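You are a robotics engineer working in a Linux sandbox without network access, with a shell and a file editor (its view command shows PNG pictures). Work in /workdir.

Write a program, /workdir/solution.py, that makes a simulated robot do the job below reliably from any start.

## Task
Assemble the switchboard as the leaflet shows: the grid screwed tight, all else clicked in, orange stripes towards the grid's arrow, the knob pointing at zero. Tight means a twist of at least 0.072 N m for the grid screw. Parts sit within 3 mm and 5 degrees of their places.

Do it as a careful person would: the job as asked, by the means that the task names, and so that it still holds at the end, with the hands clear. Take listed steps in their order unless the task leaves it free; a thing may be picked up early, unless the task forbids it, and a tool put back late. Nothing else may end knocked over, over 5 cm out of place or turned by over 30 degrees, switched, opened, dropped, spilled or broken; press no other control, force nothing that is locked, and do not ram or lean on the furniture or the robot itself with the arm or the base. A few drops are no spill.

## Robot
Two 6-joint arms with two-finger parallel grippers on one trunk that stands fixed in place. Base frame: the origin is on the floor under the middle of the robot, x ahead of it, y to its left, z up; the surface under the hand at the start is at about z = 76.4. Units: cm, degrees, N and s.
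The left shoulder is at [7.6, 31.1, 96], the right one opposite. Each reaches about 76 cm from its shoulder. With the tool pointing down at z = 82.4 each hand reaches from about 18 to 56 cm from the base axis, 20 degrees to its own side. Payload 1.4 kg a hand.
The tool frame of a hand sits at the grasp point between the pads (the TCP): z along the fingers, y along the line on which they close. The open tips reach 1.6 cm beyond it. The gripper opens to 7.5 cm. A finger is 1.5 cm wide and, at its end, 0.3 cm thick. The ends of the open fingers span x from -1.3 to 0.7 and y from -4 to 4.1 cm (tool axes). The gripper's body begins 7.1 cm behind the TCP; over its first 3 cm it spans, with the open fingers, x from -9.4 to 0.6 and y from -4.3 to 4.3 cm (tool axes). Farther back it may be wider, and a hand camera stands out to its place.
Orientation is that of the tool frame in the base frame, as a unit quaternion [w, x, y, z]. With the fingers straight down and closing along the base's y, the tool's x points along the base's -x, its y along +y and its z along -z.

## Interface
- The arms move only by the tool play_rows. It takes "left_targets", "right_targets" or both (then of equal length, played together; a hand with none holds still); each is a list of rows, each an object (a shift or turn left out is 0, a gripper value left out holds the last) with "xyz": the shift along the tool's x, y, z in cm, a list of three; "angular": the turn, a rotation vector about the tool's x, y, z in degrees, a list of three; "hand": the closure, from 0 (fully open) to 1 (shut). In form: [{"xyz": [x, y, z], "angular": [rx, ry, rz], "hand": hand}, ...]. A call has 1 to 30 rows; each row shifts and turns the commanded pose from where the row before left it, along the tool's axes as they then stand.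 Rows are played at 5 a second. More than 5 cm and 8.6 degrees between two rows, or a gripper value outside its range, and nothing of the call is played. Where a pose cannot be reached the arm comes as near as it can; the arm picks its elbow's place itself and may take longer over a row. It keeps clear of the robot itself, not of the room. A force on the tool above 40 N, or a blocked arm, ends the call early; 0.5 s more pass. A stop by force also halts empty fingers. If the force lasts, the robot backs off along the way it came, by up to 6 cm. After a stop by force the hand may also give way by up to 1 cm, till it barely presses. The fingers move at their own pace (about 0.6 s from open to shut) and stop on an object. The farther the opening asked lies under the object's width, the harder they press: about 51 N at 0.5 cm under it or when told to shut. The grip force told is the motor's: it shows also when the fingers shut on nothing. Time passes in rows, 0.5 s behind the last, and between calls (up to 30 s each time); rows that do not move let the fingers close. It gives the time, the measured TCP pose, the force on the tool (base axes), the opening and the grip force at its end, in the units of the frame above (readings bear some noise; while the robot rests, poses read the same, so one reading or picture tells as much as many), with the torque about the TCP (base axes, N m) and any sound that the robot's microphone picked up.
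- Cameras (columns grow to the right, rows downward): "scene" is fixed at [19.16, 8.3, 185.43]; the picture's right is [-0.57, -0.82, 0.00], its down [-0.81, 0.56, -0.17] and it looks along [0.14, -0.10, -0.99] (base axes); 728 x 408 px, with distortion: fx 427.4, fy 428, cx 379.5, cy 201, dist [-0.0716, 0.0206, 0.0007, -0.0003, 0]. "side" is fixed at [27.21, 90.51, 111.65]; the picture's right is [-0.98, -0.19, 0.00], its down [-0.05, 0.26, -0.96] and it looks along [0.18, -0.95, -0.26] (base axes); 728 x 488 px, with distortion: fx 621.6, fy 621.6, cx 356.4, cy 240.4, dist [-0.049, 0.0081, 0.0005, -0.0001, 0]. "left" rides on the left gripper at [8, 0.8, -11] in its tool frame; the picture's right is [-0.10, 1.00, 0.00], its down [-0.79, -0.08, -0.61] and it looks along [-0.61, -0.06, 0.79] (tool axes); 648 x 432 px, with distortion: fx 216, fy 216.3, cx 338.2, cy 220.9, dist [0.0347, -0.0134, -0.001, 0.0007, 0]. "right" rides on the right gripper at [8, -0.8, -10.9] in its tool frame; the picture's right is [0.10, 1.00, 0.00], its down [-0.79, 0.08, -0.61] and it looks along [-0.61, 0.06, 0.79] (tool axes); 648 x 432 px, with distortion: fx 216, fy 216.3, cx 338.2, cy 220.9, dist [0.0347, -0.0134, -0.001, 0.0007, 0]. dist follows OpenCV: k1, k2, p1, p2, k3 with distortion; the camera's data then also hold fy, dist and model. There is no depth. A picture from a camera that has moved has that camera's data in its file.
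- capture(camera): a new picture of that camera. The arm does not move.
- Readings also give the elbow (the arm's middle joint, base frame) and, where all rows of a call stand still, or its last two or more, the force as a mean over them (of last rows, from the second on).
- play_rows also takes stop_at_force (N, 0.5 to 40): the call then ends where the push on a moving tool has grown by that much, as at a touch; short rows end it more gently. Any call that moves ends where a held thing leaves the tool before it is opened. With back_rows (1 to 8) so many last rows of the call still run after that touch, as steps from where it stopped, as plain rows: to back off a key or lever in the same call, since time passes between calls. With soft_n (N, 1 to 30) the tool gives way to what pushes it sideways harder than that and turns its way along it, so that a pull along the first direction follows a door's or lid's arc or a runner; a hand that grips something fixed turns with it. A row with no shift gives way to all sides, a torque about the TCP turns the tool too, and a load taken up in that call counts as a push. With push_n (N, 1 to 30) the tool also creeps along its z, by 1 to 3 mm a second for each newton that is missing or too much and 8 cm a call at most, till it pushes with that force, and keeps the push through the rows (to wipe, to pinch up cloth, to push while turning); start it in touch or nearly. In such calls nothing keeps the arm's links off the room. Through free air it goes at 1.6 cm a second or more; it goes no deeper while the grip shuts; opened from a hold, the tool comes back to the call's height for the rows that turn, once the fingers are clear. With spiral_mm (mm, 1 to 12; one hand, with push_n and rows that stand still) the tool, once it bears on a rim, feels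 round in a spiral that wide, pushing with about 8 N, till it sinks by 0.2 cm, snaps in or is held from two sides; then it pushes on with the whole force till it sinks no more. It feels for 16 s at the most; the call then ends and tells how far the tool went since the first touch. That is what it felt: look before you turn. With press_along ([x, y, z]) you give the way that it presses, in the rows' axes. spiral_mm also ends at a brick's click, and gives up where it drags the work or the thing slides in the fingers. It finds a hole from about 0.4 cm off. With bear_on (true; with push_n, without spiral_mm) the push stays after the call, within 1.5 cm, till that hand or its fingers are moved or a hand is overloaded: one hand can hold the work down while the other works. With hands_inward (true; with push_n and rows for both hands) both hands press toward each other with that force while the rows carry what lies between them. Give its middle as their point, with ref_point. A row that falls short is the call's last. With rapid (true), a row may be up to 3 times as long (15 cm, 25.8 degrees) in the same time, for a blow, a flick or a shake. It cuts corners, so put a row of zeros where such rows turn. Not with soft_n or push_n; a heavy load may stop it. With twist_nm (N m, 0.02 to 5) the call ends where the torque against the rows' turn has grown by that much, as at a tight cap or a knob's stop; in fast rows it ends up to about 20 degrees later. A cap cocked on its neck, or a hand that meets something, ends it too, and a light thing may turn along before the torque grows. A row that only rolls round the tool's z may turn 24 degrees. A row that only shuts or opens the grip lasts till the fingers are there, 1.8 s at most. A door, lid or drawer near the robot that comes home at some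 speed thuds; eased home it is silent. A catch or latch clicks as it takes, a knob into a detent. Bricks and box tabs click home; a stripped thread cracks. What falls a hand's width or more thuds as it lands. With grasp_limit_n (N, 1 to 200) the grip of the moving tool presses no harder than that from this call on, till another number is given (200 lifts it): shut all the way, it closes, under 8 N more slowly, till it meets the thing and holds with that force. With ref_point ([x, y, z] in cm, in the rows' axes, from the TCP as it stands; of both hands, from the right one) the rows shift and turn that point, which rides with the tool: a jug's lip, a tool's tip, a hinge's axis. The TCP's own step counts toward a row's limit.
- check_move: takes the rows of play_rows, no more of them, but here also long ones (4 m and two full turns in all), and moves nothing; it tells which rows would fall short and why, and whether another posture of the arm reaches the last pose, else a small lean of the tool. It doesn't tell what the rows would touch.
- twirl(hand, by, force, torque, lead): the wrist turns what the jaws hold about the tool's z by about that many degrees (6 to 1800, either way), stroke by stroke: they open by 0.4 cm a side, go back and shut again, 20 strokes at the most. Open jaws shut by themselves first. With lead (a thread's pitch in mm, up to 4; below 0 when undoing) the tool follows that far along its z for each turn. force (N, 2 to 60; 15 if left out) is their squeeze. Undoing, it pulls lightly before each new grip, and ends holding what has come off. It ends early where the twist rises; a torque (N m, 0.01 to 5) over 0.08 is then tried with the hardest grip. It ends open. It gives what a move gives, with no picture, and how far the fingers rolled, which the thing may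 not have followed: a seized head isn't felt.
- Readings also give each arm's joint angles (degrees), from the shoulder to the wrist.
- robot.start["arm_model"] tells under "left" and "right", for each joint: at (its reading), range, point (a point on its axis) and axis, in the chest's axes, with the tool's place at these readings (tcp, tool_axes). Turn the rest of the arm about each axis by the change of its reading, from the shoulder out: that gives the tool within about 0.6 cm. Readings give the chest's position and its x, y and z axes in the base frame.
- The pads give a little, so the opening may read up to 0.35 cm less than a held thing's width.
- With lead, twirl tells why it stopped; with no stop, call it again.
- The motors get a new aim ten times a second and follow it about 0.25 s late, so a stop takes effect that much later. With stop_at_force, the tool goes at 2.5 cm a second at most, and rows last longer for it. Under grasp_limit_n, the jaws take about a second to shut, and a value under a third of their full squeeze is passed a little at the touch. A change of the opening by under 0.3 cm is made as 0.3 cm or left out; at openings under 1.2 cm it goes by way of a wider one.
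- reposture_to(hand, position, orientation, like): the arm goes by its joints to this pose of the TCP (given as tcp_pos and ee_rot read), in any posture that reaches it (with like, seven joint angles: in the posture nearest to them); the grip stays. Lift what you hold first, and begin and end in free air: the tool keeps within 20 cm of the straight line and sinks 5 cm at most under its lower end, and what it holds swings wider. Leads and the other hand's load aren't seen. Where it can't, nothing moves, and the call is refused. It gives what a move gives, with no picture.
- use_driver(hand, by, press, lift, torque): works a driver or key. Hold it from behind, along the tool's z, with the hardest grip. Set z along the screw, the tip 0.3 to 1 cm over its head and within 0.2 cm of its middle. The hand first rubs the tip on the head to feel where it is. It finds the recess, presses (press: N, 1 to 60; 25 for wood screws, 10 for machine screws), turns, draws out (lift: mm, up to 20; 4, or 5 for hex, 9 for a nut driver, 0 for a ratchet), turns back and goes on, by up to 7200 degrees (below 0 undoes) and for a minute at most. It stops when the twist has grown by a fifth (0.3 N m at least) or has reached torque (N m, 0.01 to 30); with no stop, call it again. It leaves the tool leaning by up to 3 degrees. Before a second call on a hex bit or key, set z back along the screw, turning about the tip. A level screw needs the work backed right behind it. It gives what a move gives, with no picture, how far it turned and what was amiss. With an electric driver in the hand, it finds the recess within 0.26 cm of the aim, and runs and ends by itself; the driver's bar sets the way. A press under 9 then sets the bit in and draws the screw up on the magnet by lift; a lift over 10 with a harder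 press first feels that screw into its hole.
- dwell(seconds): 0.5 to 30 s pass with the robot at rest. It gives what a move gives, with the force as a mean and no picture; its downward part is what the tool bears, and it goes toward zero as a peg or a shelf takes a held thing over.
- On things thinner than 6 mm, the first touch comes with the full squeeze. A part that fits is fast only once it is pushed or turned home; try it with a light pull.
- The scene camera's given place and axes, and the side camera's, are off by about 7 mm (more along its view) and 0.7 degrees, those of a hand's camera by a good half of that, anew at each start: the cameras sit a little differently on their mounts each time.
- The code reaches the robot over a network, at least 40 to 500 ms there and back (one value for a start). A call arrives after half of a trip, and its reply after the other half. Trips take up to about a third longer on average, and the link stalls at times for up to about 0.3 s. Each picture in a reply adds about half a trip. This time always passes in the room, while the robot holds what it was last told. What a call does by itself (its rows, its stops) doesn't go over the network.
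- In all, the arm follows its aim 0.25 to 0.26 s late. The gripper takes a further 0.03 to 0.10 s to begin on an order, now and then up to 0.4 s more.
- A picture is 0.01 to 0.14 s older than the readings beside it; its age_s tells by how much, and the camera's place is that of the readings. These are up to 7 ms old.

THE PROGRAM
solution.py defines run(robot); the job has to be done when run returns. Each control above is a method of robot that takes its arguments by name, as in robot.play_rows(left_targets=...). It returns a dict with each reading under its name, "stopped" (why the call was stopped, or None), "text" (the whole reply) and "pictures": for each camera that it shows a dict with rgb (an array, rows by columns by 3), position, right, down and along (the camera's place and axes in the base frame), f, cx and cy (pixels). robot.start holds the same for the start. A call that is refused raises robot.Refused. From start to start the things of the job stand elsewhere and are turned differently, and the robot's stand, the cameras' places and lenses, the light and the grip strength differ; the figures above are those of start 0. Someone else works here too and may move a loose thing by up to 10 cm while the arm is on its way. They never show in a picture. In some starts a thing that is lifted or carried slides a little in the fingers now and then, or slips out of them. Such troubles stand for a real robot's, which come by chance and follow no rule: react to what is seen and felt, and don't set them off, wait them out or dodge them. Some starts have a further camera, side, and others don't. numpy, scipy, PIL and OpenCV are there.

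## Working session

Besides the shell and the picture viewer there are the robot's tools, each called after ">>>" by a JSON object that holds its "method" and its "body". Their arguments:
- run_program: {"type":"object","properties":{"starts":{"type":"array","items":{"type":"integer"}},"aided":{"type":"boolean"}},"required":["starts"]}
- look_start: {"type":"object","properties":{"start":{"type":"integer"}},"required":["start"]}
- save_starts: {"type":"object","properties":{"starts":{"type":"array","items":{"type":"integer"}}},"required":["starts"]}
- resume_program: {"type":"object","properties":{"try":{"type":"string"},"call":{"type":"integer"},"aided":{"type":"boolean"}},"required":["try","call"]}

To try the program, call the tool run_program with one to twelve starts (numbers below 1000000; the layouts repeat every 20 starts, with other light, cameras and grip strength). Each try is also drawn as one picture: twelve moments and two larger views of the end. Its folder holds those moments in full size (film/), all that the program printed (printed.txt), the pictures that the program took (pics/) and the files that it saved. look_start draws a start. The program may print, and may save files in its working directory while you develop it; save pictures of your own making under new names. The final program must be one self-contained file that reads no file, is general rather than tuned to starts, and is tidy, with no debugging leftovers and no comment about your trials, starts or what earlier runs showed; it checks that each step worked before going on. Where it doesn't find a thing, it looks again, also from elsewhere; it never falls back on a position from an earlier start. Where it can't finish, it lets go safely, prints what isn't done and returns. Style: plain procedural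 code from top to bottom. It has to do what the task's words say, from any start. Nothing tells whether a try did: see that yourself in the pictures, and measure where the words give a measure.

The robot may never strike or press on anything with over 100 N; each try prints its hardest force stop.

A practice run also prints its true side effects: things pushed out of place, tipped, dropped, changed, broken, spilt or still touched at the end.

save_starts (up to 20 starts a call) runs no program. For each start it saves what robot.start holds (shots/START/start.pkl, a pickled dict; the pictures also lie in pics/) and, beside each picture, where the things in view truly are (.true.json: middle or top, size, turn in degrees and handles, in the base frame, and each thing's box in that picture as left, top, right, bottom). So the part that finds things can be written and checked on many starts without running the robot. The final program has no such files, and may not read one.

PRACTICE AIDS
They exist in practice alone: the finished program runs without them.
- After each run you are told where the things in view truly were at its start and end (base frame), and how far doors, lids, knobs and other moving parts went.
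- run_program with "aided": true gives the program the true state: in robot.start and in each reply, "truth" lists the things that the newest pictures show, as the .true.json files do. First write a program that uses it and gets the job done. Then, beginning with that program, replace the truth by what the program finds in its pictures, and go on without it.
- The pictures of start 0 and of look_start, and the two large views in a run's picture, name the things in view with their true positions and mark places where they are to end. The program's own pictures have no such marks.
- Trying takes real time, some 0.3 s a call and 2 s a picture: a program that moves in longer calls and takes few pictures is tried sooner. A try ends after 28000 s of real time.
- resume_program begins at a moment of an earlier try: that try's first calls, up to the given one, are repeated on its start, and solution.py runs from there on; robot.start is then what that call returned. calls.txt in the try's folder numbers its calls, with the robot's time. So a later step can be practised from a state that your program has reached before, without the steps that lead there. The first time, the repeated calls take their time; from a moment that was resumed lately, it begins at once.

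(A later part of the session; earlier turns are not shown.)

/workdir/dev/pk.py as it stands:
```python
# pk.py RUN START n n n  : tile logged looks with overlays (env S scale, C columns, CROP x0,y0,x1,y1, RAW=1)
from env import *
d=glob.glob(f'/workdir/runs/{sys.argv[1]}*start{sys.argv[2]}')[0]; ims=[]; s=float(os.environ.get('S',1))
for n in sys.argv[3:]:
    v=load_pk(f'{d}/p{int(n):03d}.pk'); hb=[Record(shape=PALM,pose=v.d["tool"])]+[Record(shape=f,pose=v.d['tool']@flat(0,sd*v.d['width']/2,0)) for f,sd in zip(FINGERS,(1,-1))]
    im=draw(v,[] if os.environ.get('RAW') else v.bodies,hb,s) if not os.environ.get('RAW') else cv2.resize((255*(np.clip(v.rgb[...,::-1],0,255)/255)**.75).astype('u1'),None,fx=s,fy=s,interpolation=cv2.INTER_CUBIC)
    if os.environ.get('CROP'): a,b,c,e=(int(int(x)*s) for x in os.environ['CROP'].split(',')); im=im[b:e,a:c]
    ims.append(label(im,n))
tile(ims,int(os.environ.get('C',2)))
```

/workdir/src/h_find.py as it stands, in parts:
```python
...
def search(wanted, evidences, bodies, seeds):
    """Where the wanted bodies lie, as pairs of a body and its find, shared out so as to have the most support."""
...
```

>>> {"method": "run_program", "body": {"starts": [0,1,4,8,9,15,19], "aided": true}}

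```text
start 0: the program ran to its end; ended at 1825 s after 1049 calls; force stops 0; side effects: none; picture: runs/036_start0/film.png
truly, at the start (base frame, cm): surface box middle [44.5, 7.0, 79.1], turned -90.0 degrees; module grid middle [58.0, 31.5, 78.8], turned -90.0 degrees; grid screw middle [63.5, 2.2, 78.1], turned -90.0 degrees; grid screw middle [63.5, -2.2, 78.1], turned -90.0 degrees; rocker switch module middle [43.0, 22.0, 79.0], turned -90.0 degrees; rocker switch module middle [43.0, 27.8, 79.0], turned -90.0 degrees; rocker switch module middle [43.0, 33.6, 79.0], turned -90.0 degrees; rocker switch module middle [43.0, 39.4, 79.0], turned -90.0 degrees; red indicator module middle [32.1, -28.2, 78.3], turned 180.0 degrees; black fuse module middle [38.6, -22.4, 78.5], turned -3.0 degrees; three-pin module middle [28.7, -17.8, 77.8], turned 57.0 degrees; fan regulator module middle [46.2, -22.0, 79.1], turned -90.0 degrees; regulator knob middle [46.6, -14.4, 78.1], turned -170.0 degrees; face plate middle [58.5, -18.5, 78.7], turned -90.0 degrees; yellow t-shirt middle [37.6, -57.8, 77.5], its own corners (two of the hem, then the upper outer ends) [[48.6, -55.0, 77.7], [48.5, -62.5, 77.2], [40.6, -64.4, 77.3], [40.6, -51.4, 77.5]], the middle of its top edge [48.8, -57.3, 77.3], 29% lying open; right tool box catch middle [63.8, -57.7, 89.6], turned to 0.0 degrees (shut 0.0, open 100.0)
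truly, at the end (base frame, cm): surface box middle [44.3, 11.1, 79.1], turned -85.0 degrees; module grid middle [44.3, 11.2, 81.1], turned -85.0 degrees; grid screw middle [43.6, 18.9, 80.5], turned 170.0 degrees; grid screw middle [45.1, 3.3, 80.5], turned -46.0 degrees; rocker switch module middle [47.7, 16.8, 81.2], turned -85.0 degrees; rocker switch module middle [48.0, 14.2, 81.2], turned -85.0 degrees; rocker switch module middle [48.2, 11.6, 81.2], turned -84.0 degrees; rocker switch module middle [48.5, 9.0, 81.2], turned -85.0 degrees; red indicator module middle [48.7, 6.4, 81.0], turned -85.0 degrees; black fuse module middle [40.5, 10.8, 81.1], turned -85.0 degrees; three-pin module middle [40.1, 14.7, 80.9], turned -85.0 degrees; fan regulator module middle [40.8, 7.0, 81.4], turned -85.0 degrees; regulator knob middle [40.8, 7.0, 83.2], turned -84.0 degrees; face plate middle [44.3, 11.2, 81.8], turned -85.0 degrees; yellow t-shirt middle [37.6, -57.8, 77.5], its own corners (two of the hem, then the upper outer ends) [[48.6, -55.0, 77.7], [48.5, -62.5, 77.2], [40.6, -64.4, 77.3], [40.6, -51.4, 77.5]], the middle of its top edge [48.8, -57.3, 77.3], 29% lying open; switchboard kit board middle [50.1, 7.1, 77.2], turned -90.0 degrees
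truly, parts that move: right tool box catch turns from 0 (shut) to 100 (open) degrees: 0 at the start, 0 to 0 on the way, 0 at the end

start 1: the program ran to its end; ended at 2681 s after 1315 calls; force stops 1, the hardest at 40 N; side effects: none; picture: runs/036_start1/film.png
truly, at the start (base frame, cm): surface box middle [39.5, 7.0, 79.1], turned -90.0 degrees; module grid middle [53.0, 31.5, 78.8], turned -90.0 degrees; grid screw middle [63.3, 3.8, 76.7], turned 156.0 degrees; grid screw middle [58.5, -2.2, 78.1], turned -90.0 degrees; rocker switch module middle [38.0, 22.0, 79.0], turned -90.0 degrees; rocker switch module middle [38.0, 27.8, 79.0], turned -90.0 degrees; rocker switch module middle [38.0, 33.6, 79.0], turned -90.0 degrees; rocker switch module middle [38.0, 39.4, 79.0], turned -90.0 degrees; red indicator module middle [39.6, -28.4, 78.5], turned -123.0 degrees; black fuse module middle [26.7, -20.5, 78.2], turned -180.0 degrees; three-pin module middle [24.6, -12.2, 77.8], turned 7.0 degrees; fan regulator module middle [41.2, -22.0, 79.1], turned -90.0 degrees; regulator knob middle [41.0, -10.5, 78.1], turned -90.0 degrees; face plate middle [53.5, -18.5, 78.7], turned -90.0 degrees; switchboard kit board middle [45.0, 7.0, 77.2], turned -90.0 degrees; cross screwdriver middle [52.5, 7.0, 78.8], turned -90.0 degrees
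truly, at the end (base frame, cm): surface box middle [29.3, -38.6, 78.7], turned 164.0 degrees; module grid middle [29.3, -38.8, 80.6], turned 164.0 degrees; grid screw middle [21.8, -36.5, 80.1], turned -70.0 degrees; grid screw middle [36.8, -40.8, 80.1], turned -49.0 degrees; rocker switch module middle [33.2, -44.0, 80.5], turned 165.0 degrees; rocker switch module middle [30.7, -43.3, 80.5], turned 164.0 degrees; rocker switch module middle [28.2, -42.6, 80.5], turned 164.0 degrees; rocker switch module middle [25.7, -41.9, 80.5], turned 164.0 degrees; red indicator module middle [23.2, -41.1, 80.4], turned 164.0 degrees; black fuse module middle [30.3, -35.1, 81.0], turned -16.0 degrees; three-pin module middle [34.1, -36.1, 80.7], turned 164.0 degrees; fan regulator module middle [26.6, -34.0, 81.2], turned 164.0 degrees; regulator knob middle [26.6, -34.1, 83.0], turned 166.0 degrees; face plate middle [29.3, -38.8, 81.3], turned 164.0 degrees; yellow t-shirt middle [32.7, -57.7, 77.5], its own corners (two of the hem, then the upper outer ends) [[43.6, -55.0, 77.7], [43.5, -62.5, 77.2], [35.6, -64.4, 77.3], [35.6, -51.4, 77.5]], the middle of its top edge [43.8, -57.3, 77.3], 28% lying open; right tool box catch middle [58.8, -57.7, 89.6], turned to 0.0 degrees (shut 0.0, open 100.0)
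truly, parts that move: right tool box catch turns from 0 (shut) to 100 (open) degrees: 0 at the start, 0 to 0 on the way, 0 at the end

start 4: the program ran to its end; ended at 2145 s after 1241 calls; force stops 0; side effects: none; picture: runs/036_start4/film.png
truly, at the start (base frame, cm): surface box middle [34.8, 7.4, 79.1], turned -90.0 degrees; module grid middle [48.1, 32.0, 78.8], turned -90.0 degrees; grid screw middle [53.9, 2.7, 78.1], turned -90.0 degrees; grid screw middle [53.9, -1.7, 78.1], turned -90.0 degrees; rocker switch module middle [33.2, 22.3, 79.0], turned -90.0 degrees; rocker switch module middle [33.2, 28.1, 79.0], turned -90.0 degrees; rocker switch module middle [33.1, 33.9, 79.0], turned -90.0 degrees; rocker switch module middle [33.1, 39.7, 79.0], turned -90.0 degrees; red indicator module middle [19.9, -7.5, 77.6], turned 25.0 degrees; black fuse module middle [19.6, -15.1, 77.6], turned -155.0 degrees; three-pin module middle [18.4, -24.4, 77.8], turned 91.0 degrees; fan regulator module middle [36.8, -21.6, 79.1], turned -90.0 degrees; regulator knob middle [26.0, -15.6, 78.1], turned 100.0 degrees; face plate middle [49.1, -18.0, 78.7], turned -90.0 degrees; switchboard kit board middle [40.3, 7.4, 77.2], turned -90.0 degrees; cross screwdriver middle [47.8, 7.4, 78.8], turned -89.0 degrees
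truly, at the end (base frame, cm): surface box middle [33.3, 16.6, 79.1], turned -105.0 degrees; module grid middle [33.4, 16.6, 81.1], turned -105.0 degrees; grid screw middle [31.2, 9.1, 80.5], turned -122.0 degrees; grid screw middle [35.3, 24.1, 80.5], turned -95.0 degrees; rocker switch module middle [38.6, 20.6, 81.2], turned -105.0 degrees; rocker switch module middle [37.9, 18.1, 81.2], turned -105.0 degrees; rocker switch module middle [37.2, 15.6, 81.2], turned -105.0 degrees; rocker switch module middle [36.5, 13.1, 81.2], turned -105.0 degrees; red indicator module middle [35.8, 10.6, 81.1], turned 75.0 degrees; black fuse module middle [29.6, 17.7, 81.3], turned 75.0 degrees; three-pin module middle [30.7, 21.4, 80.9], turned -105.0 degrees; fan regulator module middle [28.6, 13.9, 81.4], turned -105.0 degrees; regulator knob middle [28.6, 13.9, 83.2], turned -104.0 degrees; face plate middle [33.4, 16.6, 81.8], turned -105.0 degrees; yellow t-shirt middle [27.7, -57.7, 77.5], its own corners (two of the hem, then the upper outer ends) [[38.6, -55.0, 77.7], [38.5, -62.5, 77.2], [30.6, -64.4, 77.3], [30.6, -51.4, 77.5]], the middle of its top edge [38.8, -57.3, 77.3], 29% lying open; right tool box catch middle [53.8, -57.7, 89.6], turned to 0.0 degrees (shut 0.0, open 100.0)
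truly, parts that move: right tool box catch turns from 0 (shut) to 100 (open) degrees: 0 at the start, 0 to 0 on the way, 0 at the end

start 8: the program ran to its end; ended at 2507 s after 1484 calls; force stops 3, the hardest at 42 N; side effects: none; picture: runs/036_start8/film.png
truly, at the start (base frame, cm): surface box middle [39.5, -13.0, 79.1], turned -90.0 degrees; module grid middle [53.0, 11.5, 78.8], turned -90.0 degrees; grid screw middle [63.0, -14.7, 77.2], turned -21.0 degrees; grid screw middle [63.8, -21.9, 77.1], turned 79.0 degrees; rocker switch module middle [38.0, 2.0, 79.0], turned -90.0 degrees; rocker switch module middle [38.0, 7.8, 79.0], turned -90.0 degrees; rocker switch module middle [38.0, 13.6, 79.0], turned -90.0 degrees; rocker switch module middle [38.0, 19.4, 79.0], turned -90.0 degrees; red indicator module middle [34.0, -33.6, 78.5], turned 139.0 degrees; black fuse module middle [34.1, -43.8, 78.5], turned -16.0 degrees; three-pin module middle [25.7, -40.1, 78.3], turned -59.0 degrees; fan regulator module middle [41.2, -42.0, 79.1], turned -90.0 degrees; regulator knob middle [40.1, -32.8, 78.1], turned 34.0 degrees; face plate middle [53.5, -38.5, 78.7], turned -90.0 degrees; switchboard kit board middle [45.0, -13.0, 77.2], turned -90.0 degrees; cross screwdriver middle [52.5, -13.1, 78.8], turned -90.0 degrees
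truly, at the end (base frame, cm): surface box middle [38.1, -7.5, 79.1], turned -92.0 degrees; module grid middle [38.1, -7.6, 81.1], turned -92.0 degrees; grid screw middle [31.7, 3.1, 77.6], turned -116.0 degrees; grid screw middle [31.8, -27.2, 77.6], turned 154.0 degrees; rocker switch module middle [42.2, -2.6, 81.2], turned -92.0 degrees; rocker switch module middle [42.0, -5.2, 81.2], turned -92.0 degrees; rocker switch module middle [42.0, -7.8, 81.2], turned -92.0 degrees; rocker switch module middle [41.9, -10.4, 81.2], turned -92.0 degrees; red indicator module middle [41.8, -13.0, 81.1], turned -92.0 degrees; black fuse module middle [34.3, -7.5, 81.6], turned -92.0 degrees; three-pin module middle [34.3, -3.6, 80.9], turned -92.0 degrees; fan regulator module middle [34.0, -11.4, 81.4], turned -92.0 degrees; regulator knob middle [34.0, -11.4, 83.2], turned -91.0 degrees; face plate middle [38.2, -8.0, 82.2], turned -92.0 degrees; switchboard kit board middle [45.1, -13.3, 77.2], turned -90.0 degrees; cross screwdriver middle [52.6, -13.3, 78.8], turned -89.0 degrees
truly, parts that move: right tool box catch turns from 0 (shut) to 100 (open) degrees: 0 at the start, 0 to 0 on the way, 0 at the end

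start 9: the program ran to its end; ended at 1808 s after 1129 calls; force stops 0; side effects: none; picture: runs/036_start9/film.png
truly, at the start (base frame, cm): surface box middle [44.5, 2.0, 79.1], turned -90.0 degrees; module grid middle [58.0, 26.5, 78.8], turned -90.0 degrees; grid screw middle [67.3, -4.6, 77.2], turned -45.0 degrees; grid screw middle [63.5, -7.2, 78.1], turned -90.0 degrees; rocker switch module middle [43.0, 17.0, 79.0], turned -90.0 degrees; rocker switch module middle [43.0, 22.8, 79.0], turned -90.0 degrees; rocker switch module middle [43.0, 28.6, 79.0], turned -90.0 degrees; rocker switch module middle [43.0, 34.4, 79.0], turned -90.0 degrees; red indicator module middle [37.1, -23.6, 78.5], turned 84.0 degrees; black fuse module middle [31.2, -29.7, 78.2], turned -180.0 degrees; three-pin module middle [30.0, -20.2, 77.8], turned -80.0 degrees; fan regulator module middle [45.6, -24.6, 79.1], turned 81.0 degrees; regulator knob middle [39.8, -13.9, 78.1], turned -154.0 degrees; face plate middle [58.5, -23.5, 78.7], turned -90.0 degrees; switchboard kit board middle [50.0, 2.0, 77.2], turned -90.0 degrees; cross screwdriver middle [57.5, 1.9, 78.8], turned -90.0 degrees
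truly, at the end (base frame, cm): surface box middle [44.2, 6.2, 79.1], turned -73.0 degrees; module grid middle [44.2, 6.1, 81.1], turned -73.0 degrees; grid screw middle [68.1, -5.1, 76.7], turned 101.0 degrees; grid screw middle [44.8, 17.6, 77.6], turned 41.0 degrees; rocker switch module middle [46.5, 12.2, 81.2], turned -74.0 degrees; rocker switch module middle [47.2, 9.7, 81.2], turned -74.0 degrees; rocker switch module middle [47.9, 7.2, 81.2], turned -73.0 degrees; rocker switch module middle [48.7, 4.7, 81.2], turned -73.0 degrees; red indicator module middle [49.4, 2.2, 81.0], turned -74.0 degrees; black fuse module middle [40.5, 5.0, 81.1], turned -73.0 degrees; three-pin module middle [39.3, 8.7, 80.9], turned -73.0 degrees; fan regulator module middle [41.6, 1.2, 81.4], turned -73.0 degrees; regulator knob middle [41.6, 1.2, 83.2], turned -76.0 degrees; face plate middle [44.2, 6.1, 81.8], turned -73.0 degrees; yellow t-shirt middle [37.6, -62.8, 77.5], its own corners (two of the hem, then the upper outer ends) [[48.6, -60.0, 77.7], [48.5, -67.5, 77.2], [40.6, -69.4, 77.3], [40.6, -56.4, 77.5]], the middle of its top edge [48.8, -62.3, 77.3], 29% lying open
truly, parts that move: right tool box catch turns from 0 (shut) to 100 (open) degrees: 0 at the start, 0 to 0 on the way, 0 at the end

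start 15: the program ran to its end; ended at 2737 s after 1600 calls; force stops 0; side effects: none; picture: runs/036_start15/film.png
truly, at the start (base frame, cm): surface box middle [49.5, -13.0, 79.1], turned -90.0 degrees; module grid middle [63.0, 11.5, 78.8], turned -90.0 degrees; grid screw middle [71.7, -17.4, 77.6], turned 55.0 degrees; grid screw middle [67.9, -26.5, 77.6], turned -89.0 degrees; rocker switch module middle [48.0, 2.0, 79.0], turned -90.0 degrees; rocker switch module middle [48.0, 7.8, 79.0], turned -90.0 degrees; rocker switch module middle [48.0, 13.6, 79.0], turned -90.0 degrees; rocker switch module middle [48.0, 19.4, 79.0], turned -90.0 degrees; red indicator module middle [38.7, -43.7, 78.5], turned 179.0 degrees; black fuse module middle [49.9, -37.2, 78.5], turned 76.0 degrees; three-pin module middle [34.8, -33.0, 77.8], turned 2.0 degrees; fan regulator module middle [50.6, -45.1, 79.1], turned 78.0 degrees; regulator knob middle [51.2, -28.4, 78.1], turned -115.0 degrees; face plate middle [63.5, -38.5, 78.7], turned -90.0 degrees; switchboard kit board middle [55.0, -13.0, 77.2], turned -90.0 degrees; cross screwdriver middle [62.5, -13.1, 78.8], turned -90.0 degrees
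truly, at the end (base frame, cm): surface box middle [50.7, -4.7, 79.1], turned -94.0 degrees; module grid middle [50.6, -4.6, 81.1], turned -94.0 degrees; grid screw middle [51.3, 3.1, 80.5], turned 148.0 degrees; grid screw middle [50.1, -12.5, 80.5], turned -89.0 degrees; rocker switch module middle [54.9, 0.3, 81.2], turned -94.0 degrees; rocker switch module middle [54.8, -2.3, 81.2], turned -94.0 degrees; rocker switch module middle [54.6, -4.9, 81.2], turned -94.0 degrees; rocker switch module middle [54.4, -7.5, 81.2], turned -94.0 degrees; red indicator module middle [33.8, 7.3, 78.7], turned -93.0 degrees; black fuse module middle [46.8, -4.3, 81.1], turned -94.0 degrees; three-pin module middle [47.0, -0.4, 80.9], turned -94.0 degrees; fan regulator module middle [30.4, -9.2, 78.2], turned 147.0 degrees; regulator knob middle [30.4, -9.2, 80.0], turned 145.0 degrees; face plate middle [50.6, -4.6, 81.8], turned -94.0 degrees

start 19: the program ran to its end; ended at 3829 s after 1605 calls; force stops 2, the hardest at 45 N; side effects: none; picture: runs/036_start19/film.png
truly, at the start (base frame, cm): surface box middle [33.2, 7.7, 79.1], turned -88.0 degrees; module grid middle [46.0, 32.6, 78.8], turned -88.0 degrees; grid screw middle [56.4, 3.6, 77.2], turned 74.0 degrees; grid screw middle [57.7, -1.9, 76.7], turned -49.0 degrees; rocker switch module middle [31.3, 22.7, 79.0], turned -88.0 degrees; rocker switch module middle [31.1, 28.5, 79.0], turned -88.0 degrees; rocker switch module middle [31.0, 34.3, 79.0], turned -88.0 degrees; rocker switch module middle [30.8, 40.1, 79.0], turned -88.0 degrees; red indicator module middle [19.1, -22.4, 77.9], turned 172.0 degrees; black fuse module middle [34.8, -18.4, 78.5], turned 40.0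 degrees; three-pin module middle [30.8, -28.3, 78.7], turned -16.0 degrees; fan regulator module middle [34.6, -10.4, 79.1], turned 24.0 degrees; regulator knob middle [26.5, -6.5, 78.1], turned 44.0 degrees; face plate middle [47.9, -17.4, 78.7], turned -88.0 degrees; switchboard kit board middle [38.7, 7.9, 77.2], turned -88.0 degrees; cross screwdriver middle [46.2, 8.0, 78.8], turned -88.0 degrees
truly, at the end (base frame, cm): surface box middle [34.7, 8.5, 79.1], turned -92.0 degrees; module grid middle [24.7, -9.5, 78.9], turned 84.0 degrees; grid screw middle [48.2, 21.0, 77.6], turned 46.0 degrees; grid screw middle [25.6, -1.7, 78.3], turned 150.0 degrees; rocker switch module middle [20.4, -14.3, 79.2], turned 84.0 degrees; rocker switch module middle [20.6, -11.8, 79.0], turned 84.0 degrees; rocker switch module middle [20.8, -9.2, 79.0], turned 84.0 degrees; rocker switch module middle [21.1, -6.6, 79.0], turned 84.0 degrees; red indicator module middle [21.3, -4.0, 78.8], turned -95.0 degrees; black fuse module middle [28.5, -9.9, 78.9], turned -96.0 degrees; three-pin module middle [28.2, -13.8, 78.7], turned 84.0 degrees; fan regulator module middle [28.9, -6.0, 79.2], turned 84.0 degrees; regulator knob middle [28.9, -6.0, 81.0], turned 75.0 degrees; face plate middle [47.9, -17.2, 78.7], turned -88.0 degrees; yellow t-shirt middle [27.6, -57.8, 77.5], its own corners (two of the hem, then the upper outer ends) [[38.6, -55.0, 77.7], [38.5, -62.5, 77.2], [30.6, -64.4, 77.3], [30.6, -51.4, 77.5]], the middle of its top edge [38.8, -57.3, 77.3], 29% lying open; right tool box catch middle [53.8, -57.7, 89.6], turned to 0.0 degrees (shut 0.0, open 100.0)
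truly, parts that move: right tool box catch turns from 0 (shut) to 100 (open) degrees: 0 at the start, 0 to 0 on the way, 0 at the end
```

```bash
cd /workdir; cat odd; for d in runs/036_*; do echo $d; grep -h "FIT .* -> False\|TIGHTEN ->\|AUDIT\|END\|Error" $d/log.txt | cut -c1-200; done
```

```text
#!/bin/bash
# odd RUN [start]: only the anomalies of a run's logs
for d in /workdir/runs/$1_start${2:-*}; do echo "== ${d##*/}"
grep -E 'False|NONE|None|said|FAILED|REFUSED|Error|File|RESULT|AUDIT|END|seek ->|faces' $d/log.txt | grep -v -E 'press [0-9]+ False|since the first touch|spiral_mm False|seek -> True|faces True|turned \(2.5, 45' | sed -E 's/ +/ /g; s/\[ /[/g; s/ \]/]/g; s/^ //' | cut -d' ' -f2- | cut -c1-${W:-150} | head -${N:-14}
done
runs/036_start0
  702 c365  TIGHTEN -> True box[43.9, 8.4, 79.2] yaw 3 tilt 0  TRUE d[ 0.01 -0.1  -0.48] yaw -103 tilt 0
  954 c484  TIGHTEN -> True box[43.5, 8.7, 79.1] yaw 4 tilt 0  TRUE d[ 0.06 -0.1  -0.5 ] yaw 43 tilt 0
 1819 c1048 AUDIT rocker [-0.02  0.18  0.  ] yaw 0.0 tilt 0 rocker [0.1  0.14 0.  ] yaw 0.0 tilt 0 rocker [0.06 0.17 0.  ] yaw 0.0 tilt 0
 1825 c1049 END cpu 220 pics 219
runs/036_start1
  628 c290  TIGHTEN -> True box[39.3, 7.1, 79.2] yaw -0 tilt 0  TRUE d[-0.02  0.   -0.48] yaw 145 tilt 0
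  880 c403  TIGHTEN -> True box[39.3, 7.4, 79.2] yaw 3 tilt 0  TRUE d[-0.16 -0.   -0.5 ] yaw 128 tilt 0
 1448 c710  FIT fuse -> False cpu 230
 2663 c1311 FIT plate -> False cpu 533
 2676 c1314 AUDIT grid [ 0.19  0.06 -0.5 ] yaw 0.0 tilt 3 plate [ 0.19  0.06 -0.5 ] yaw 0.0 tilt 3 knob [ 0.32  0.06 -0.15] yaw 2.0 tilt 3 screw [ 0.05  0.02 -0.4 ] yaw 0 tilt 3 screw [ 0.05  0.01 -0.
 2681 c1315 END cpu 534 pics 338
runs/036_start15
  641 c337  TIGHTEN -> True box[49.5, -12.0, 79.2] yaw -1 tilt 0  TRUE d[ 0.06 -0.06 -0.51] yaw -120 tilt 0
  879 c451  TIGHTEN -> True box[49.3, -11.6, 79.1] yaw 1 tilt 0  TRUE d[ 0.11 -0.13 -0.48] yaw 5 tilt 0
 1562 c887  FIT indicator -> False cpu 215
 2233 c1271 FIT regulator -> False cpu 311
 2731 c1599 AUDIT knob [-16.04  -2.01  -3.15] yaw -121.0 tilt 0 indicator [-21.6   15.99  -2.35] yaw 1.0 tilt 76 regulator [-16.04  -2.01  -3.2 ] yaw -119.0 tilt 0
 2737 c1600 END cpu 410 pics 378
runs/036_start19
  440 c160  FIT screw -> False cpu 240
 1960 c750  TIGHTEN -> False box[33.2, 7.1, 79.2] yaw 2 tilt 0  TRUE d[-0.11  0.03 -0.47] yaw 76 tilt 4
 2180 c869  FIT rocker -> False cpu 425
 3002 c1314 FIT regulator -> False cpu 592
 3412 c1482 FIT knob -> False cpu 739
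 3818 c1602 FIT plate -> False cpu 919
 3824 c1604 AUDIT grid [ -9.37 -18.34  -2.2 ] yaw 176.0 tilt 0 plate [ 14.09 -25.22  -3.1 ] yaw 4.0 tilt 0 knob [ -1.39 -10.79  -2.15] yaw 167.0 tilt 0 scr? screw [-8.74 -2.71 -2.2 ] yaw 0 tilt 0 rock
 3829 c1605 END cpu 919 pics 394
runs/036_start4
  540 c264  TIGHTEN -> True box[35.6, 7.5, 79.2] yaw -2 tilt 0  TRUE d[-0.14 -0.03 -0.49] yaw 7 tilt 0
  766 c372  TIGHTEN -> True box[35.8, 7.7, 79.2] yaw 2 tilt 0  TRUE d[-0.08  0.08 -0.5 ] yaw -15 tilt 0
 1266 c674  FIT fuse -> False cpu 194
 2139 c1240 AUDIT rocker [0.18 0.04 0.  ] yaw 0.0 tilt 0 fuse [0.04 0.1  0.2 ] yaw 0.0 tilt 2
 2145 c1241 END cpu 328 pics 284
runs/036_start8
  560 c291  FIT screw -> False cpu 132
  918 c492  FIT screw -> False cpu 226
 1561 c860  FIT fuse -> False cpu 330
 2498 c1481 FIT plate -> False cpu 459
 2500 c1483 AUDIT plate [ 0.12 -0.5   0.4 ] yaw 0.0 tilt 1 screw [-6.77  2.57 -2.9 ] yaw 0 tilt 78 scr? rocker [-0.08 -0.17  0.  ] yaw 0.0 tilt 0 indicator [-0.01 -0.17  0.05] yaw 0.0 tilt 1 fuse [ 0.
 2507 c1484 END cpu 461 pics 324
runs/036_start9
  693 c371  FIT screw -> False cpu 163
  769 c420  TIGHTEN -> False box[41.9, 2.9, 79.2] yaw 10 tilt 0  TRUE d[ 3.4   4.72 -3.38] yaw -68 tilt 78
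 1801 c1128 AUDIT knob [-0.05 -0.12  0.05] yaw -3.0 tilt 0 screw [ 3.91  2.93 -2.9 ] yaw 0 tilt 78 scr? indicator [-0.1  -0.15 -0.05] yaw -1.0 tilt 0
 1808 c1129 END cpu 309 pics 268
```

```bash
cd /workdir; cat > sec <<'E'
#!/bin/bash
# sec RUN START KIND [k]: the log of the k-th fit of that kind, without plain looks
awk -v K="$3" -v N="${4:-1}" '($0 ~ "FIT "K"$" || (K=="tighten" && $0 ~ /TIGHTEN$/)){n++} n==N{print} n==N && ($0 ~ "FIT "K" ->" || $0 ~ /TIGHTEN ->/){exit}' /workdir/runs/$1_start$2/log.txt | grep -v -E "^ *[0-9]+ c[0-9]+ +\. p[0-9]+ [lr] *([a-z]{3}:[0-9]+/(0.[6-9]|1.0) *)?$" | grep -v "${X:-xxxx}" | sed -E 's/ +/ /g; s/\[ /[/g; s/ \]/]/g; s/^ //' | cut -d' ' -f2- | cut -c1-${W:-170} | head -${N:-30}
E
chmod +x sec; X=afresh N=22 ./sec 036 4 fuse; echo; X=afresh N=16 ./sec 036 8 fuse
```

```text
c538 FIT fuse
c541 . p115 r roc:32/0.4 
c543 inspect True fuse[20.1, -15.3, 77.6] yaw 115 tilt 89 TRUE d[-0.1 0.14 0.03] yaw -66 tilt 90
c543 plan left stage cost 4.9 tilt 47 hold 42 w4.6 open 6.2 pad [0.1 1.08] away [2.32 1.02 2.41] rest [30.11 24. 77.28] 0
c555 take True w 4.51 g 54.7 slip [-0.04 -0. -0.03 -0.12 0.45 0.32] TRUE d[-0.07 0.08 0.01] yaw -86 tilt 90
c562 set_down fuse[30.1, 24.0, 78.9] yaw 2 tilt 0
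c566 inspect True fuse[30.0, 24.0, 79.1] yaw -178 tilt 2 TRUE d[0.18 0.08 -0.09] yaw -179 tilt 0
c566 plan left HOME cost 0.7 tilt 6 hold 6 w4.6 open 6.2 pad [0.1 1.08] away [0. 0. 3.5]
c575 take True w 4.51 g 55.1 slip [0. -0.01 0. -0.06 -0.53 -0.02] TRUE d[0.18 0.03 -0.05] yaw -179 tilt 0
c582 line_up True off [0.02 0.02 1.75 -0.06 0. 0.14] TRUE d[-0. 0.4 0.62] yaw -178 tilt 9
c584 press 4 False F [0. -2. 3.] h 0.69
c592 press 30 False F [-0. -8. 28.] z 84.79
c601 press 4 False F [0. -2. 11.] z 85.14
c609 press 30 False F [-0. -8. 28.] z 84.73
c618 press 4 False F [0. -2. 11.] z 85.04
c620 . p129 l gri:172/0.4 roc:34/0.0 MISSED grid rocker 
c625 press 30 False F [-1. -8. 27.] z 83.83
c634 press 4 False F [-0. -4. 11.] z 83.72
c635 click_in False TRUE d[0.02 -0.39 0.67] yaw -179 tilt 34
c635 put_home False off [-0. -0. 0. -0. 0. 0.] TRUE d[0.02 -0.39 0.67] yaw -179 tilt 34
c637 . p130 l box:121/0.0 gri:181/0.0 roc:63/0.0 roc:54/0.0 roc:57/0.0 MISSED box grid rocker rocker rocker 
c639 . p131 l gri:208/0.2 roc:39/0.1 roc:36/0.0 MISSED grid rocker rocker 

c707 FIT fuse
c711 inspect True fuse[33.7, -43.9, 78.6] yaw -105 tilt 88 TRUE d[-0.08 0.03 -0.03] yaw 74 tilt 90
c711 plan right stage cost 6.6 tilt 10 hold 78 w4.6 open 6.2 pad [0.1 1.08] away [0. 0. 3.5] rest [35.76 8.61 78.57] 90
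c721 take True w 4.53 g 51.4 slip [-0.07 0. -0.01 0. -0.69 -0.18] TRUE d[-0.1 0.09 0.1] yaw 57 tilt 90
c727 set_down fuse[34.6, 7.5, 78.6] yaw -46 tilt 90
c732 inspect True fuse[34.7, 7.6, 78.6] yaw -46 tilt 89 TRUE d[0.09 -0.01 -0.] yaw 135 tilt 90
c732 plan right HOME cost 2.5 tilt 53 hold 36 w4.6 open 6.2 pad [0.15 1.35] away [0. 0. 3.5]
c744 take True w 4.51 g 50.8 slip [-0.1 0.01 -0.05 0.1 0.29 -0.11] TRUE d[0. -0.07 -0.03] yaw 137 tilt 90
c760 line_up True off [0.07 -0.07 1.8 -0.13 -0.25 -0.28] TRUE d[-0.02 -0.04 -0.13] yaw 2 tilt 1
c762 press 4 False F [-1. -1. 3.] h 1.15
c763 said: the right tool went since the first touch: [-0.03, 0.3, -0.57]
c763 press 8 spiral_mm False F [-0. -1. 8.] h 0.58
c772 press 30 False F [-1. -6. 25.] z 82.52
c777 said: stopped in row 2 (right hand): the force on the tool passed its limit at 41 N (the readings are from after the stop)
c781 press 4 False F [-1. -1. 6.] z 83.36
c783 . p191 r gri:94/0.4 
```

```bash
cd /workdir; grep -h "click_in\|press 4 False.* h " runs/036_start*/log.txt | awk '/ h /{h=$NF} /click_in/{print $4, h}' | sort | awk '{a[$1]=a[$1]" "$2} END{for(k in a) print k, a[k]}'; grep -h "line_up True" runs/036_start*/log.txt | grep -E "tilt ([2-9]|[1-9][0-9])$" | sed -E 's/ +/ /g' | cut -c1-130; grep -n "^ENTRIES\|^TOPS" -A2 src/k_work.py; sed -n '/c582/,/c592/p' runs/036_start4/log.txt | head -3; grep "c57[0-9]\|c58[0-2]" runs/036_start4/log.txt | cut -c1-100; cd dev; C=3 S=1.5 CROP=200,80,480,300 python pk.py 036 4 124 126 127
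```

```text
True  -0.03 0.03 0.04 0.05 0.06 0.07 0.08 0.09 0.12 0.13 0.14 0.18 0.21 0.23 0.24 0.24 0.37 0.53 0.59 0.59 0.66 0.67 0.78 0.89 0.89 0.92 0.93 0.94 0.94 0.95 0.97 0.97 0.97 0.99 1.00 1.01 1.01 1.05 1.05 1.07 1.11 1.14 1.18 1.18 1.21 1.22 1.27 1.27 1.28 1.29 1.32 1.35 1.37 1.37 1.38 1.38 1.43 1.43 1.90
False  -0.45 0.01 0.61 0.61 0.65 0.67 0.69 0.75 0.79 0.83 0.85 0.88 1.10 1.15
 222 c124 line_up True off [ 0.02 0.07 1.13 -0.07 -0.05 0.23] TRUE d[ 0.04 -0.18 -0.03] yaw 1 tilt 14
 1080 c570 line_up True off [ 0.02 -0.01 1.9 -0.13 -0.02 0.04] TRUE d[0.01 0.04 0.05] yaw 5 tilt 2
 1358 c750 line_up True off [-0.03 -0.03 1.79 -0.18 0.27 -0.19] TRUE d[0. 0.34 0.39] yaw 5 tilt 5
 1454 c811 line_up True off [-0.03 0.01 1.82 -0.2 -0.04 0.1 ] TRUE d[-0.03 0.18 0.09] yaw 6 tilt 2
 1626 c915 line_up True off [ 0. -0.04 1.76 -0.29 0.05 -0.09] TRUE d[ 0.07 -0.03 0.11] yaw 6 tilt 2
 254 c119 line_up True off [ 0.05 -0.02 1.15 0.19 -0.09 -0.18] TRUE d[-0.03 -0.07 -0.04] yaw 148 tilt 5
 372 c179 line_up True off [-0.05 -0. 1.09 0.23 0.06 0.27] TRUE d[-0.08 0.04 -0.07] yaw 135 tilt 3
 1199 c600 line_up True off [ 0.06 -0.17 1.86 -0.36 -0.05 -0.03] TRUE d[-0.04 0.39 0.63] yaw -175 tilt 9
 1615 c805 line_up True off [ 0.01 0.03 1.92 -0.11 -0.04 0.12] TRUE d[-0.04 0.1 0.11] yaw 4 tilt 2
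 2043 c1048 line_up True off [ 0.06 -0.03 1.91 -0.42 -0.3 0. ] TRUE d[0.03 0.16 0.08] yaw -33 tilt 2
 2065 c1065 line_up True off [ 0.02 0.01 1.79 -0.04 0.28 -0.02] TRUE d[-0.05 -0.05 0.01] yaw -32 tilt 2
 297 c159 line_up True off [ 0.02 0.14 1.15 0.27 -0.04 0.03] TRUE d[-0.02 0. -0.14] yaw -119 tilt 2
 917 c487 line_up True off [-0.21 -0.04 1.51 -0.03 0.48 0.07] TRUE d[-0.03 -0.05 0.04] yaw 1 tilt 2
 1009 c550 line_up True off [-0.04 0.03 1.89 0.04 0.14 -0.11] TRUE d[ 0.02 -0.14 0.06] yaw 0 tilt 2
 1256 c727 line_up True off [-0.06 -0.03 1.89 0.11 -0.02 0.13] TRUE d[0.04 0.03 0.07] yaw 2 tilt 2
 1674 c966 line_up True off [-0.23 -0.04 1.77 -0.01 0.02 0.01] TRUE d[-0.07 -1.82 0.2 ] yaw 1 tilt 3
 1719 c989 line_up True off [-0.2 -0.05 1.78 -0.07 0.06 -0. ] TRUE d[ 0. -1.85 0.19] yaw 1 tilt 3
 1763 c1011 line_up True off [-0.15 0.05 1.81 0.19 0.13 -0.06] TRUE d[-0.03 -2.24 0.17] yaw 1 tilt 2
 604 c216 line_up True off [ 0.01 -0.04 1.18 -0.04 0.07 0.15] TRUE d[ 0.52 0.04 -0.02] yaw 121 tilt 6
 2002 c778 line_up True off [ 0.04 -0.01 1.8 0.16 -0.12 0.13] TRUE d[ 0.05 0.02 -0.05] yaw 2 tilt 3
 2228 c894 line_up True off [ 0.02 -0.01 1.83 0.34 0.05 -0.24] TRUE d[-0.07 0.12 -0. ] yaw 3 tilt 5
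 2291 c930 line_up True off [-0.04 -0.02 1.71 0.03 -0.11 -0.11] TRUE d[0.05 0.55 0.21] yaw 3 tilt 3
 2349 c966 line_up True off [-0.03 0.05 1.68 0.24 0.1 -0.1 ] TRUE d[0.38 0.79 0.41] yaw 2 tilt 2
 2459 c1027 line_up True off [-0.07 0.01 1.54 2.61 -0.03 0.25] TRUE d[0.09 0.94 0.41] yaw -179 tilt 2
 2638 c1125 line_up True off [ 0.03 -0.04 1.74 0.41 -0. -0.06] TRUE d[0.17 0.49 0.18] yaw -179 tilt 2
 3061 c1345 line_up True off [ 0.05 0.04 1.25 0.02 -0.19 -0.43] TRUE d[0.07 1.92 0.1 ] yaw -0 tilt 2
 1084 c582 line_up True off [ 0.02 0.02 1.75 -0.06 0. 0.14] TRUE d[-0. 0.4 0.62] yaw -178 tilt 9
 1476 c796 line_up True off [-0.06 -0.09 1.86 -0.04 0.05 -0.05] TRUE d[-0.03 0.12 0.17] yaw -1 tilt 2
 1544 c833 line_up True off [ 0.04 0.01 1.82 -0.12 -0.1 0.11] TRUE d[0.07 0.09 0.11] yaw -180 tilt 3
 1669 c927 line_up True off [-0.01 0.03 1.73 -0.03 0.03 0.19] TRUE d[-0.04 0.02 0. ] yaw 0 tilt 2
 1811 c1024 line_up True off [-0.01 -0.01 1.8 -0.34 0.17 -0.2 ] TRUE d[ 0.07 -0.03 -0.01] yaw -13 tilt 2
 1224 c695 line_up True off [ 0.05 -0.03 1.76 -0.04 -0. 0.1 ] TRUE d[ 0.02 -0.04 -0.05] yaw 2 tilt 2
 370 c201 line_up True off [-0.02 -0.03 1.17 -0.22 0.09 0.11] TRUE d[ 0.05 0. -0.06] yaw -116 tilt 4
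 409 c223 line_up True off [-0.05 0.05 1.17 0.2 -0.06 0.22] TRUE d[ 0.01 0.02 -0.16] yaw -115 tilt 5
 450 c247 line_up True off [-0.07 -0.01 1.13 -0.16 0.25 -0.02] TRUE d[ 0.07 0.1 -0.12] yaw -114 tilt 4
 534 c294 line_up True off [-0.16 -0.07 1.01 -0.21 0.03 0.31] TRUE d[-0.12 -0.02 -0.09] yaw -26 tilt 5
 570 c311 line_up True off [-0.06 -0.01 1.08 -0.13 0.19 0.1 ] TRUE d[-0.21 -0.02 -0.07] yaw -23 tilt 6
 605 c327 line_up True off [-0.06 -0.01 1.07 -0.03 -0.08 0.14] TRUE d[-0.19 -0. -0.06] yaw -20 tilt 6
 1365 c827 line_up True off [-0.14 -0.06 1.7 -0.14 -0.02 0.38] TRUE d[0.02 0.09 0.04] yaw 10 tilt 5
 1595 c979 line_up True off [-0.06 -0.04 1.81 0.26 -0.05 0.13] TRUE d[ 0.01 -0.08 0.17] yaw 12 tilt 2
6:ENTRIES = dict(grid=(0.5, 0.2), screw=(0.72, 0.42), knob=(0.8, 0.6), plate=(1.9, 0.9),
7-               **{kind: (1.4, 1.12) for kind in sum(LOOKALIKES, ())})
8-
--
10:TOPS = dict(rocker=3.0, indicator=3.1, fuse=3.2, socket=2.7, regulator=2.7, knob=1.57, plate=2.62)
11-
12-MOST_FAILURES = 6
 1084 c582        . p127 l fus:63/0.6 
 1084 c582      line_up True off [ 0.02  0.02  1.75 -0.06  0.    0.14]  TRUE d[-0.    0.4   0.62] yaw -178 tilt 9
 1089 c584      press 4 False F [ 0. -2.  3.] h 0.69
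 1070 c570      . p124 l  
 1076 c575      . p125 l fus:84/0.7 
 1076 c575    take True w 4.51 g 55.1 slip [ 0.   -0.01  0.   -0.06 -0.53 -0.02]  TRUE d[ 0.18  0.03
 1079 c577        afresh fuse [ 0.01 -0.46 -0.61 -8.76 -0.41  0.2 ] 50/0.66
 1079 c577        . p126 l fus:50/0.7 
 1084 c582        . p127 l fus:63/0.6 
 1084 c582      line_up True off [ 0.02  0.02  1.75 -0.06  0.    0.14]  TRUE d[-0.    0.4   0.62] ya
```

View /workdir/v/t.png

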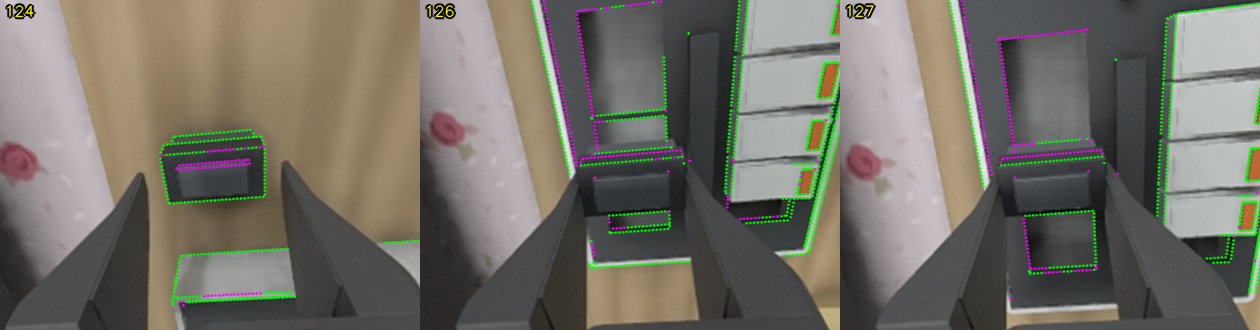

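```bash
cd /workdir; cat > dev/ins.py <<'E'
import re,glob,sys
for f in sorted(glob.glob(f'/workdir/runs/{sys.argv[1]}_start*/log.txt')):
    s=f.split('start')[1].split('/')[0]; row=None
    if s in sys.argv[2:]: continue
    for l in open(f):
        l=re.sub(r'\s+',' ',l); m=re.search(r'FIT (\w+) $',l)
        if m: kind=m[1]
        m=re.search(r'HOME .*hold (\d+)',l)
        if m: hold=m[1]
        m=re.search(r'(c\d+) line_up True.*TRUE d\[(.*)\] yaw \S+ tilt (\d+)',l)
        if m: row=[s,m[1],kind[:3],'ho'+hold,'e'+','.join('%.1f'%float(x) for x in m[2].split()).replace('-0.0','0').replace('0.0','0'),'t'+m[3]]
        if row is None: continue
        m=re.search(r'press (\d+) (spiral_mm )?(\w+) F \[(.*)\] ([hz]) (\S+)',l)
        if m and m[5]=='h': row.append(('S' if m[2] else 'h')+m[6]+'!'*(m[3]=='True'))
        elif m and m[3]=='True': row.append('!'+m[1])
        elif m and m[1]=='30': row.append('x')
        m=re.search(r'put_home (\w+)(.*TRUE d\[(.*)\] yaw \S+ tilt (\d+))?',l)
        if m:
            if kind not in('grid','screw') and not (m[1]=='True' and 'x' not in row and not any(r[0]=='S' for r in row) and kind=='rocker'): print(*row,'OK' if m[1]=='True' else 'FAIL',*([m[3].split()[2],'t'+m[4]] if m[1]!='True' and m[2] else []))
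            row=None
E
python dev/ins.py 036 19
```

```text
0 c506 roc ho6 e0,0.1,0 t1 h1.32 S0.67 x OK
0 c610 roc ho6 e0.1,0.1,0.1 t1 h1.35 S0.83 x x !19 OK
0 c750 fus ho12 e0,0.3,0.4 t5 h0.53 !30 OK
0 c811 ind ho6 e0,0.2,0.1 t2 h1.27 S0.55 !30 OK
0 c858 soc ho18 e0,0,0.2 t1 h-0.03 !19 OK
0 c915 reg ho6 e0.1,0,0.1 t2 h0.03 !30 OK
0 c964 kno ho6 e0,0,0.1 t1 h0.08 !30 OK
0 c1033 pla ho12 e0,0,0 t1 h0.24 !30 OK
1 c454 roc ho6 e0,0,0 t0 h1.27 S0.75 !30 OK
1 c600 fus ho6 e0,0.4,0.6 t9 h0.65 x x x FAIL 0.68 t34
1 c822 ind ho0 e0,0.1,0.1 t1 h1.28 S0.66 !19 OK
1 c862 soc ho6 e0.1,0,0.1 t1 h0.12 !30 OK
1 c1065 reg ho18 e-0.1,-0.1,0 t2 h0.14 !19 OK
1 c1098 kno ho18 e0,0,0.1 t1 h0.66 S0.25 !30 OK
1 c1148 pla ho18 e0,0,0 t0 h0.61 !19 FAIL 0.16 t2
15 c487 roc ho24 e0,-0.1,0 t2 h1.43 S0.81 x x OK
15 c662 roc ho6 e0,0,0 t1 h1.43 S0.81 !19 OK
15 c770 fus ho36 e0.1,0,-0.2 t1 h1.18 S0.62 x OK
15 c919 soc ho18 e0.1,0,0.1 t1 h0.09 !19 OK
15 c1011 reg ho18 e0,-2.2,0.2 t2 h1.29 S1.39 FAIL 0.18 t2
15 c1090 reg ho6 e0,0,0 t0 h1.46 S1.45 FAIL 0.07 t0
15 c1192 reg ho6 e-0.1,-0.1,0.1 t0 h1.44 S1.52 FAIL 0.01 t0
15 c1261 reg ho0 e0,0,0.1 t0 h1.47 S1.58 FAIL -0.05 t0
15 c1303 kno ho12 e0,-0.1,0 t0 h0.24 !19 OK
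15 c1480 pla ho12 e0,-0.1,0 t0 h0.67 x x x FAIL 0.38 t2
15 c1584 pla ho18 e0,-0.1,0 t0 h0.67 !30 OK
4 c441 roc ho6 e-0.1,0.1,0.1 t1 h1.38 S0.69 !19 OK
4 c485 roc ho6 e-0.1,0.1,0 t0 h1.37 S0.73 !30 OK
4 c525 roc ho6 e0,0,0.1 t0 h1.18 S0.60 !19 OK
4 c582 fus ho6 e0,0.4,0.6 t9 h0.69 x x x FAIL 0.67 t34
4 c796 ind ho0 e0,0.1,0.2 t2 h1.25 S1.29 FAIL 0.19 t3
4 c833 ind ho12 e0.1,0.1,0.1 t3 h0.95 !19 OK
4 c927 soc ho18 e0,0,0 t2 h0.23 !30 OK
4 c1024 reg ho12 e0.1,0,0 t2 h1.37 S0.29 !19 OK
4 c1113 kno ho18 e0,0,0.1 t0 h0.05 !19 OK
4 c1159 pla ho12 e0.1,0,0 t0 h0.61 x x x FAIL 0.54 t0
4 c1228 pla ho12 e0.1,-0.1,0 t0 h0.59 !19 OK
8 c561 roc ho6 e0,0,0 t1 h1.14 S0.67 x x !30 OK
8 c646 roc ho18 e0.1,-0.1,0 t1 h1.29 S0.81 !30 OK
8 c760 fus ho36 e0,0,-0.1 t1 h1.15 S0.58 x x x FAIL 0.49 t6
8 c906 ind ho0 e0,0,0.1 t1 h0.94 !19 OK
8 c971 soc ho6 e0,0,0.1 t1 h0.06 !19 OK
8 c1012 reg ho6 e0,-0.1,0.1 t1 h0.07 !30 OK
8 c1053 kno ho18 e0,0,0 t1 h0.21 !30 OK
8 c1099 pla ho0 e0,-0.1,0 t1 h0.83 x x x FAIL 0.55 t0
8 c1186 pla ho6 e0,0,0.1 t0 h0.88 x x x FAIL 0.36 t2
8 c1270 pla ho12 e0.1,0,0.1 t0 h0.85 x x x FAIL 0.65 t3
8 c1348 pla ho6 e0.1,0,0 t0 h0.75 x x x FAIL 0.65 t0
8 c1428 pla ho6 e0,0.1,0 t1 h0.79 x x x FAIL 0.56 t1
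9 c455 roc ho6 e-0.1,0.1,0.1 t0 h1.22 S0.65 !19 OK
9 c549 roc ho0 e-0.1,0.1,0 t0 h1.38 S0.72 !30 OK
9 c584 roc ho6 e-0.1,0.1,0 t1 h0.89 x x !19 OK
9 c738 fus ho6 e0,0,0 t1 h0.97 !19 OK
9 c827 ind ho6 e0,0.1,0 t5 h1.01 x !30 OK
9 c890 soc ho6 e-0.1,-0.1,0 t0 h1.52 S1.51 FAIL 0. t2
9 c932 soc ho12 e-0.1,-0.1,0.1 t1 h0.13 !30 OK
9 c979 reg ho6 e0,-0.1,0.2 t2 h0.04 !30 OK
9 c1024 kno ho12 e0,-0.1,0 t1 h0.18 x OK
9 c1114 pla ho18 e0,0,0 t0 h0.59 !30 OK
```

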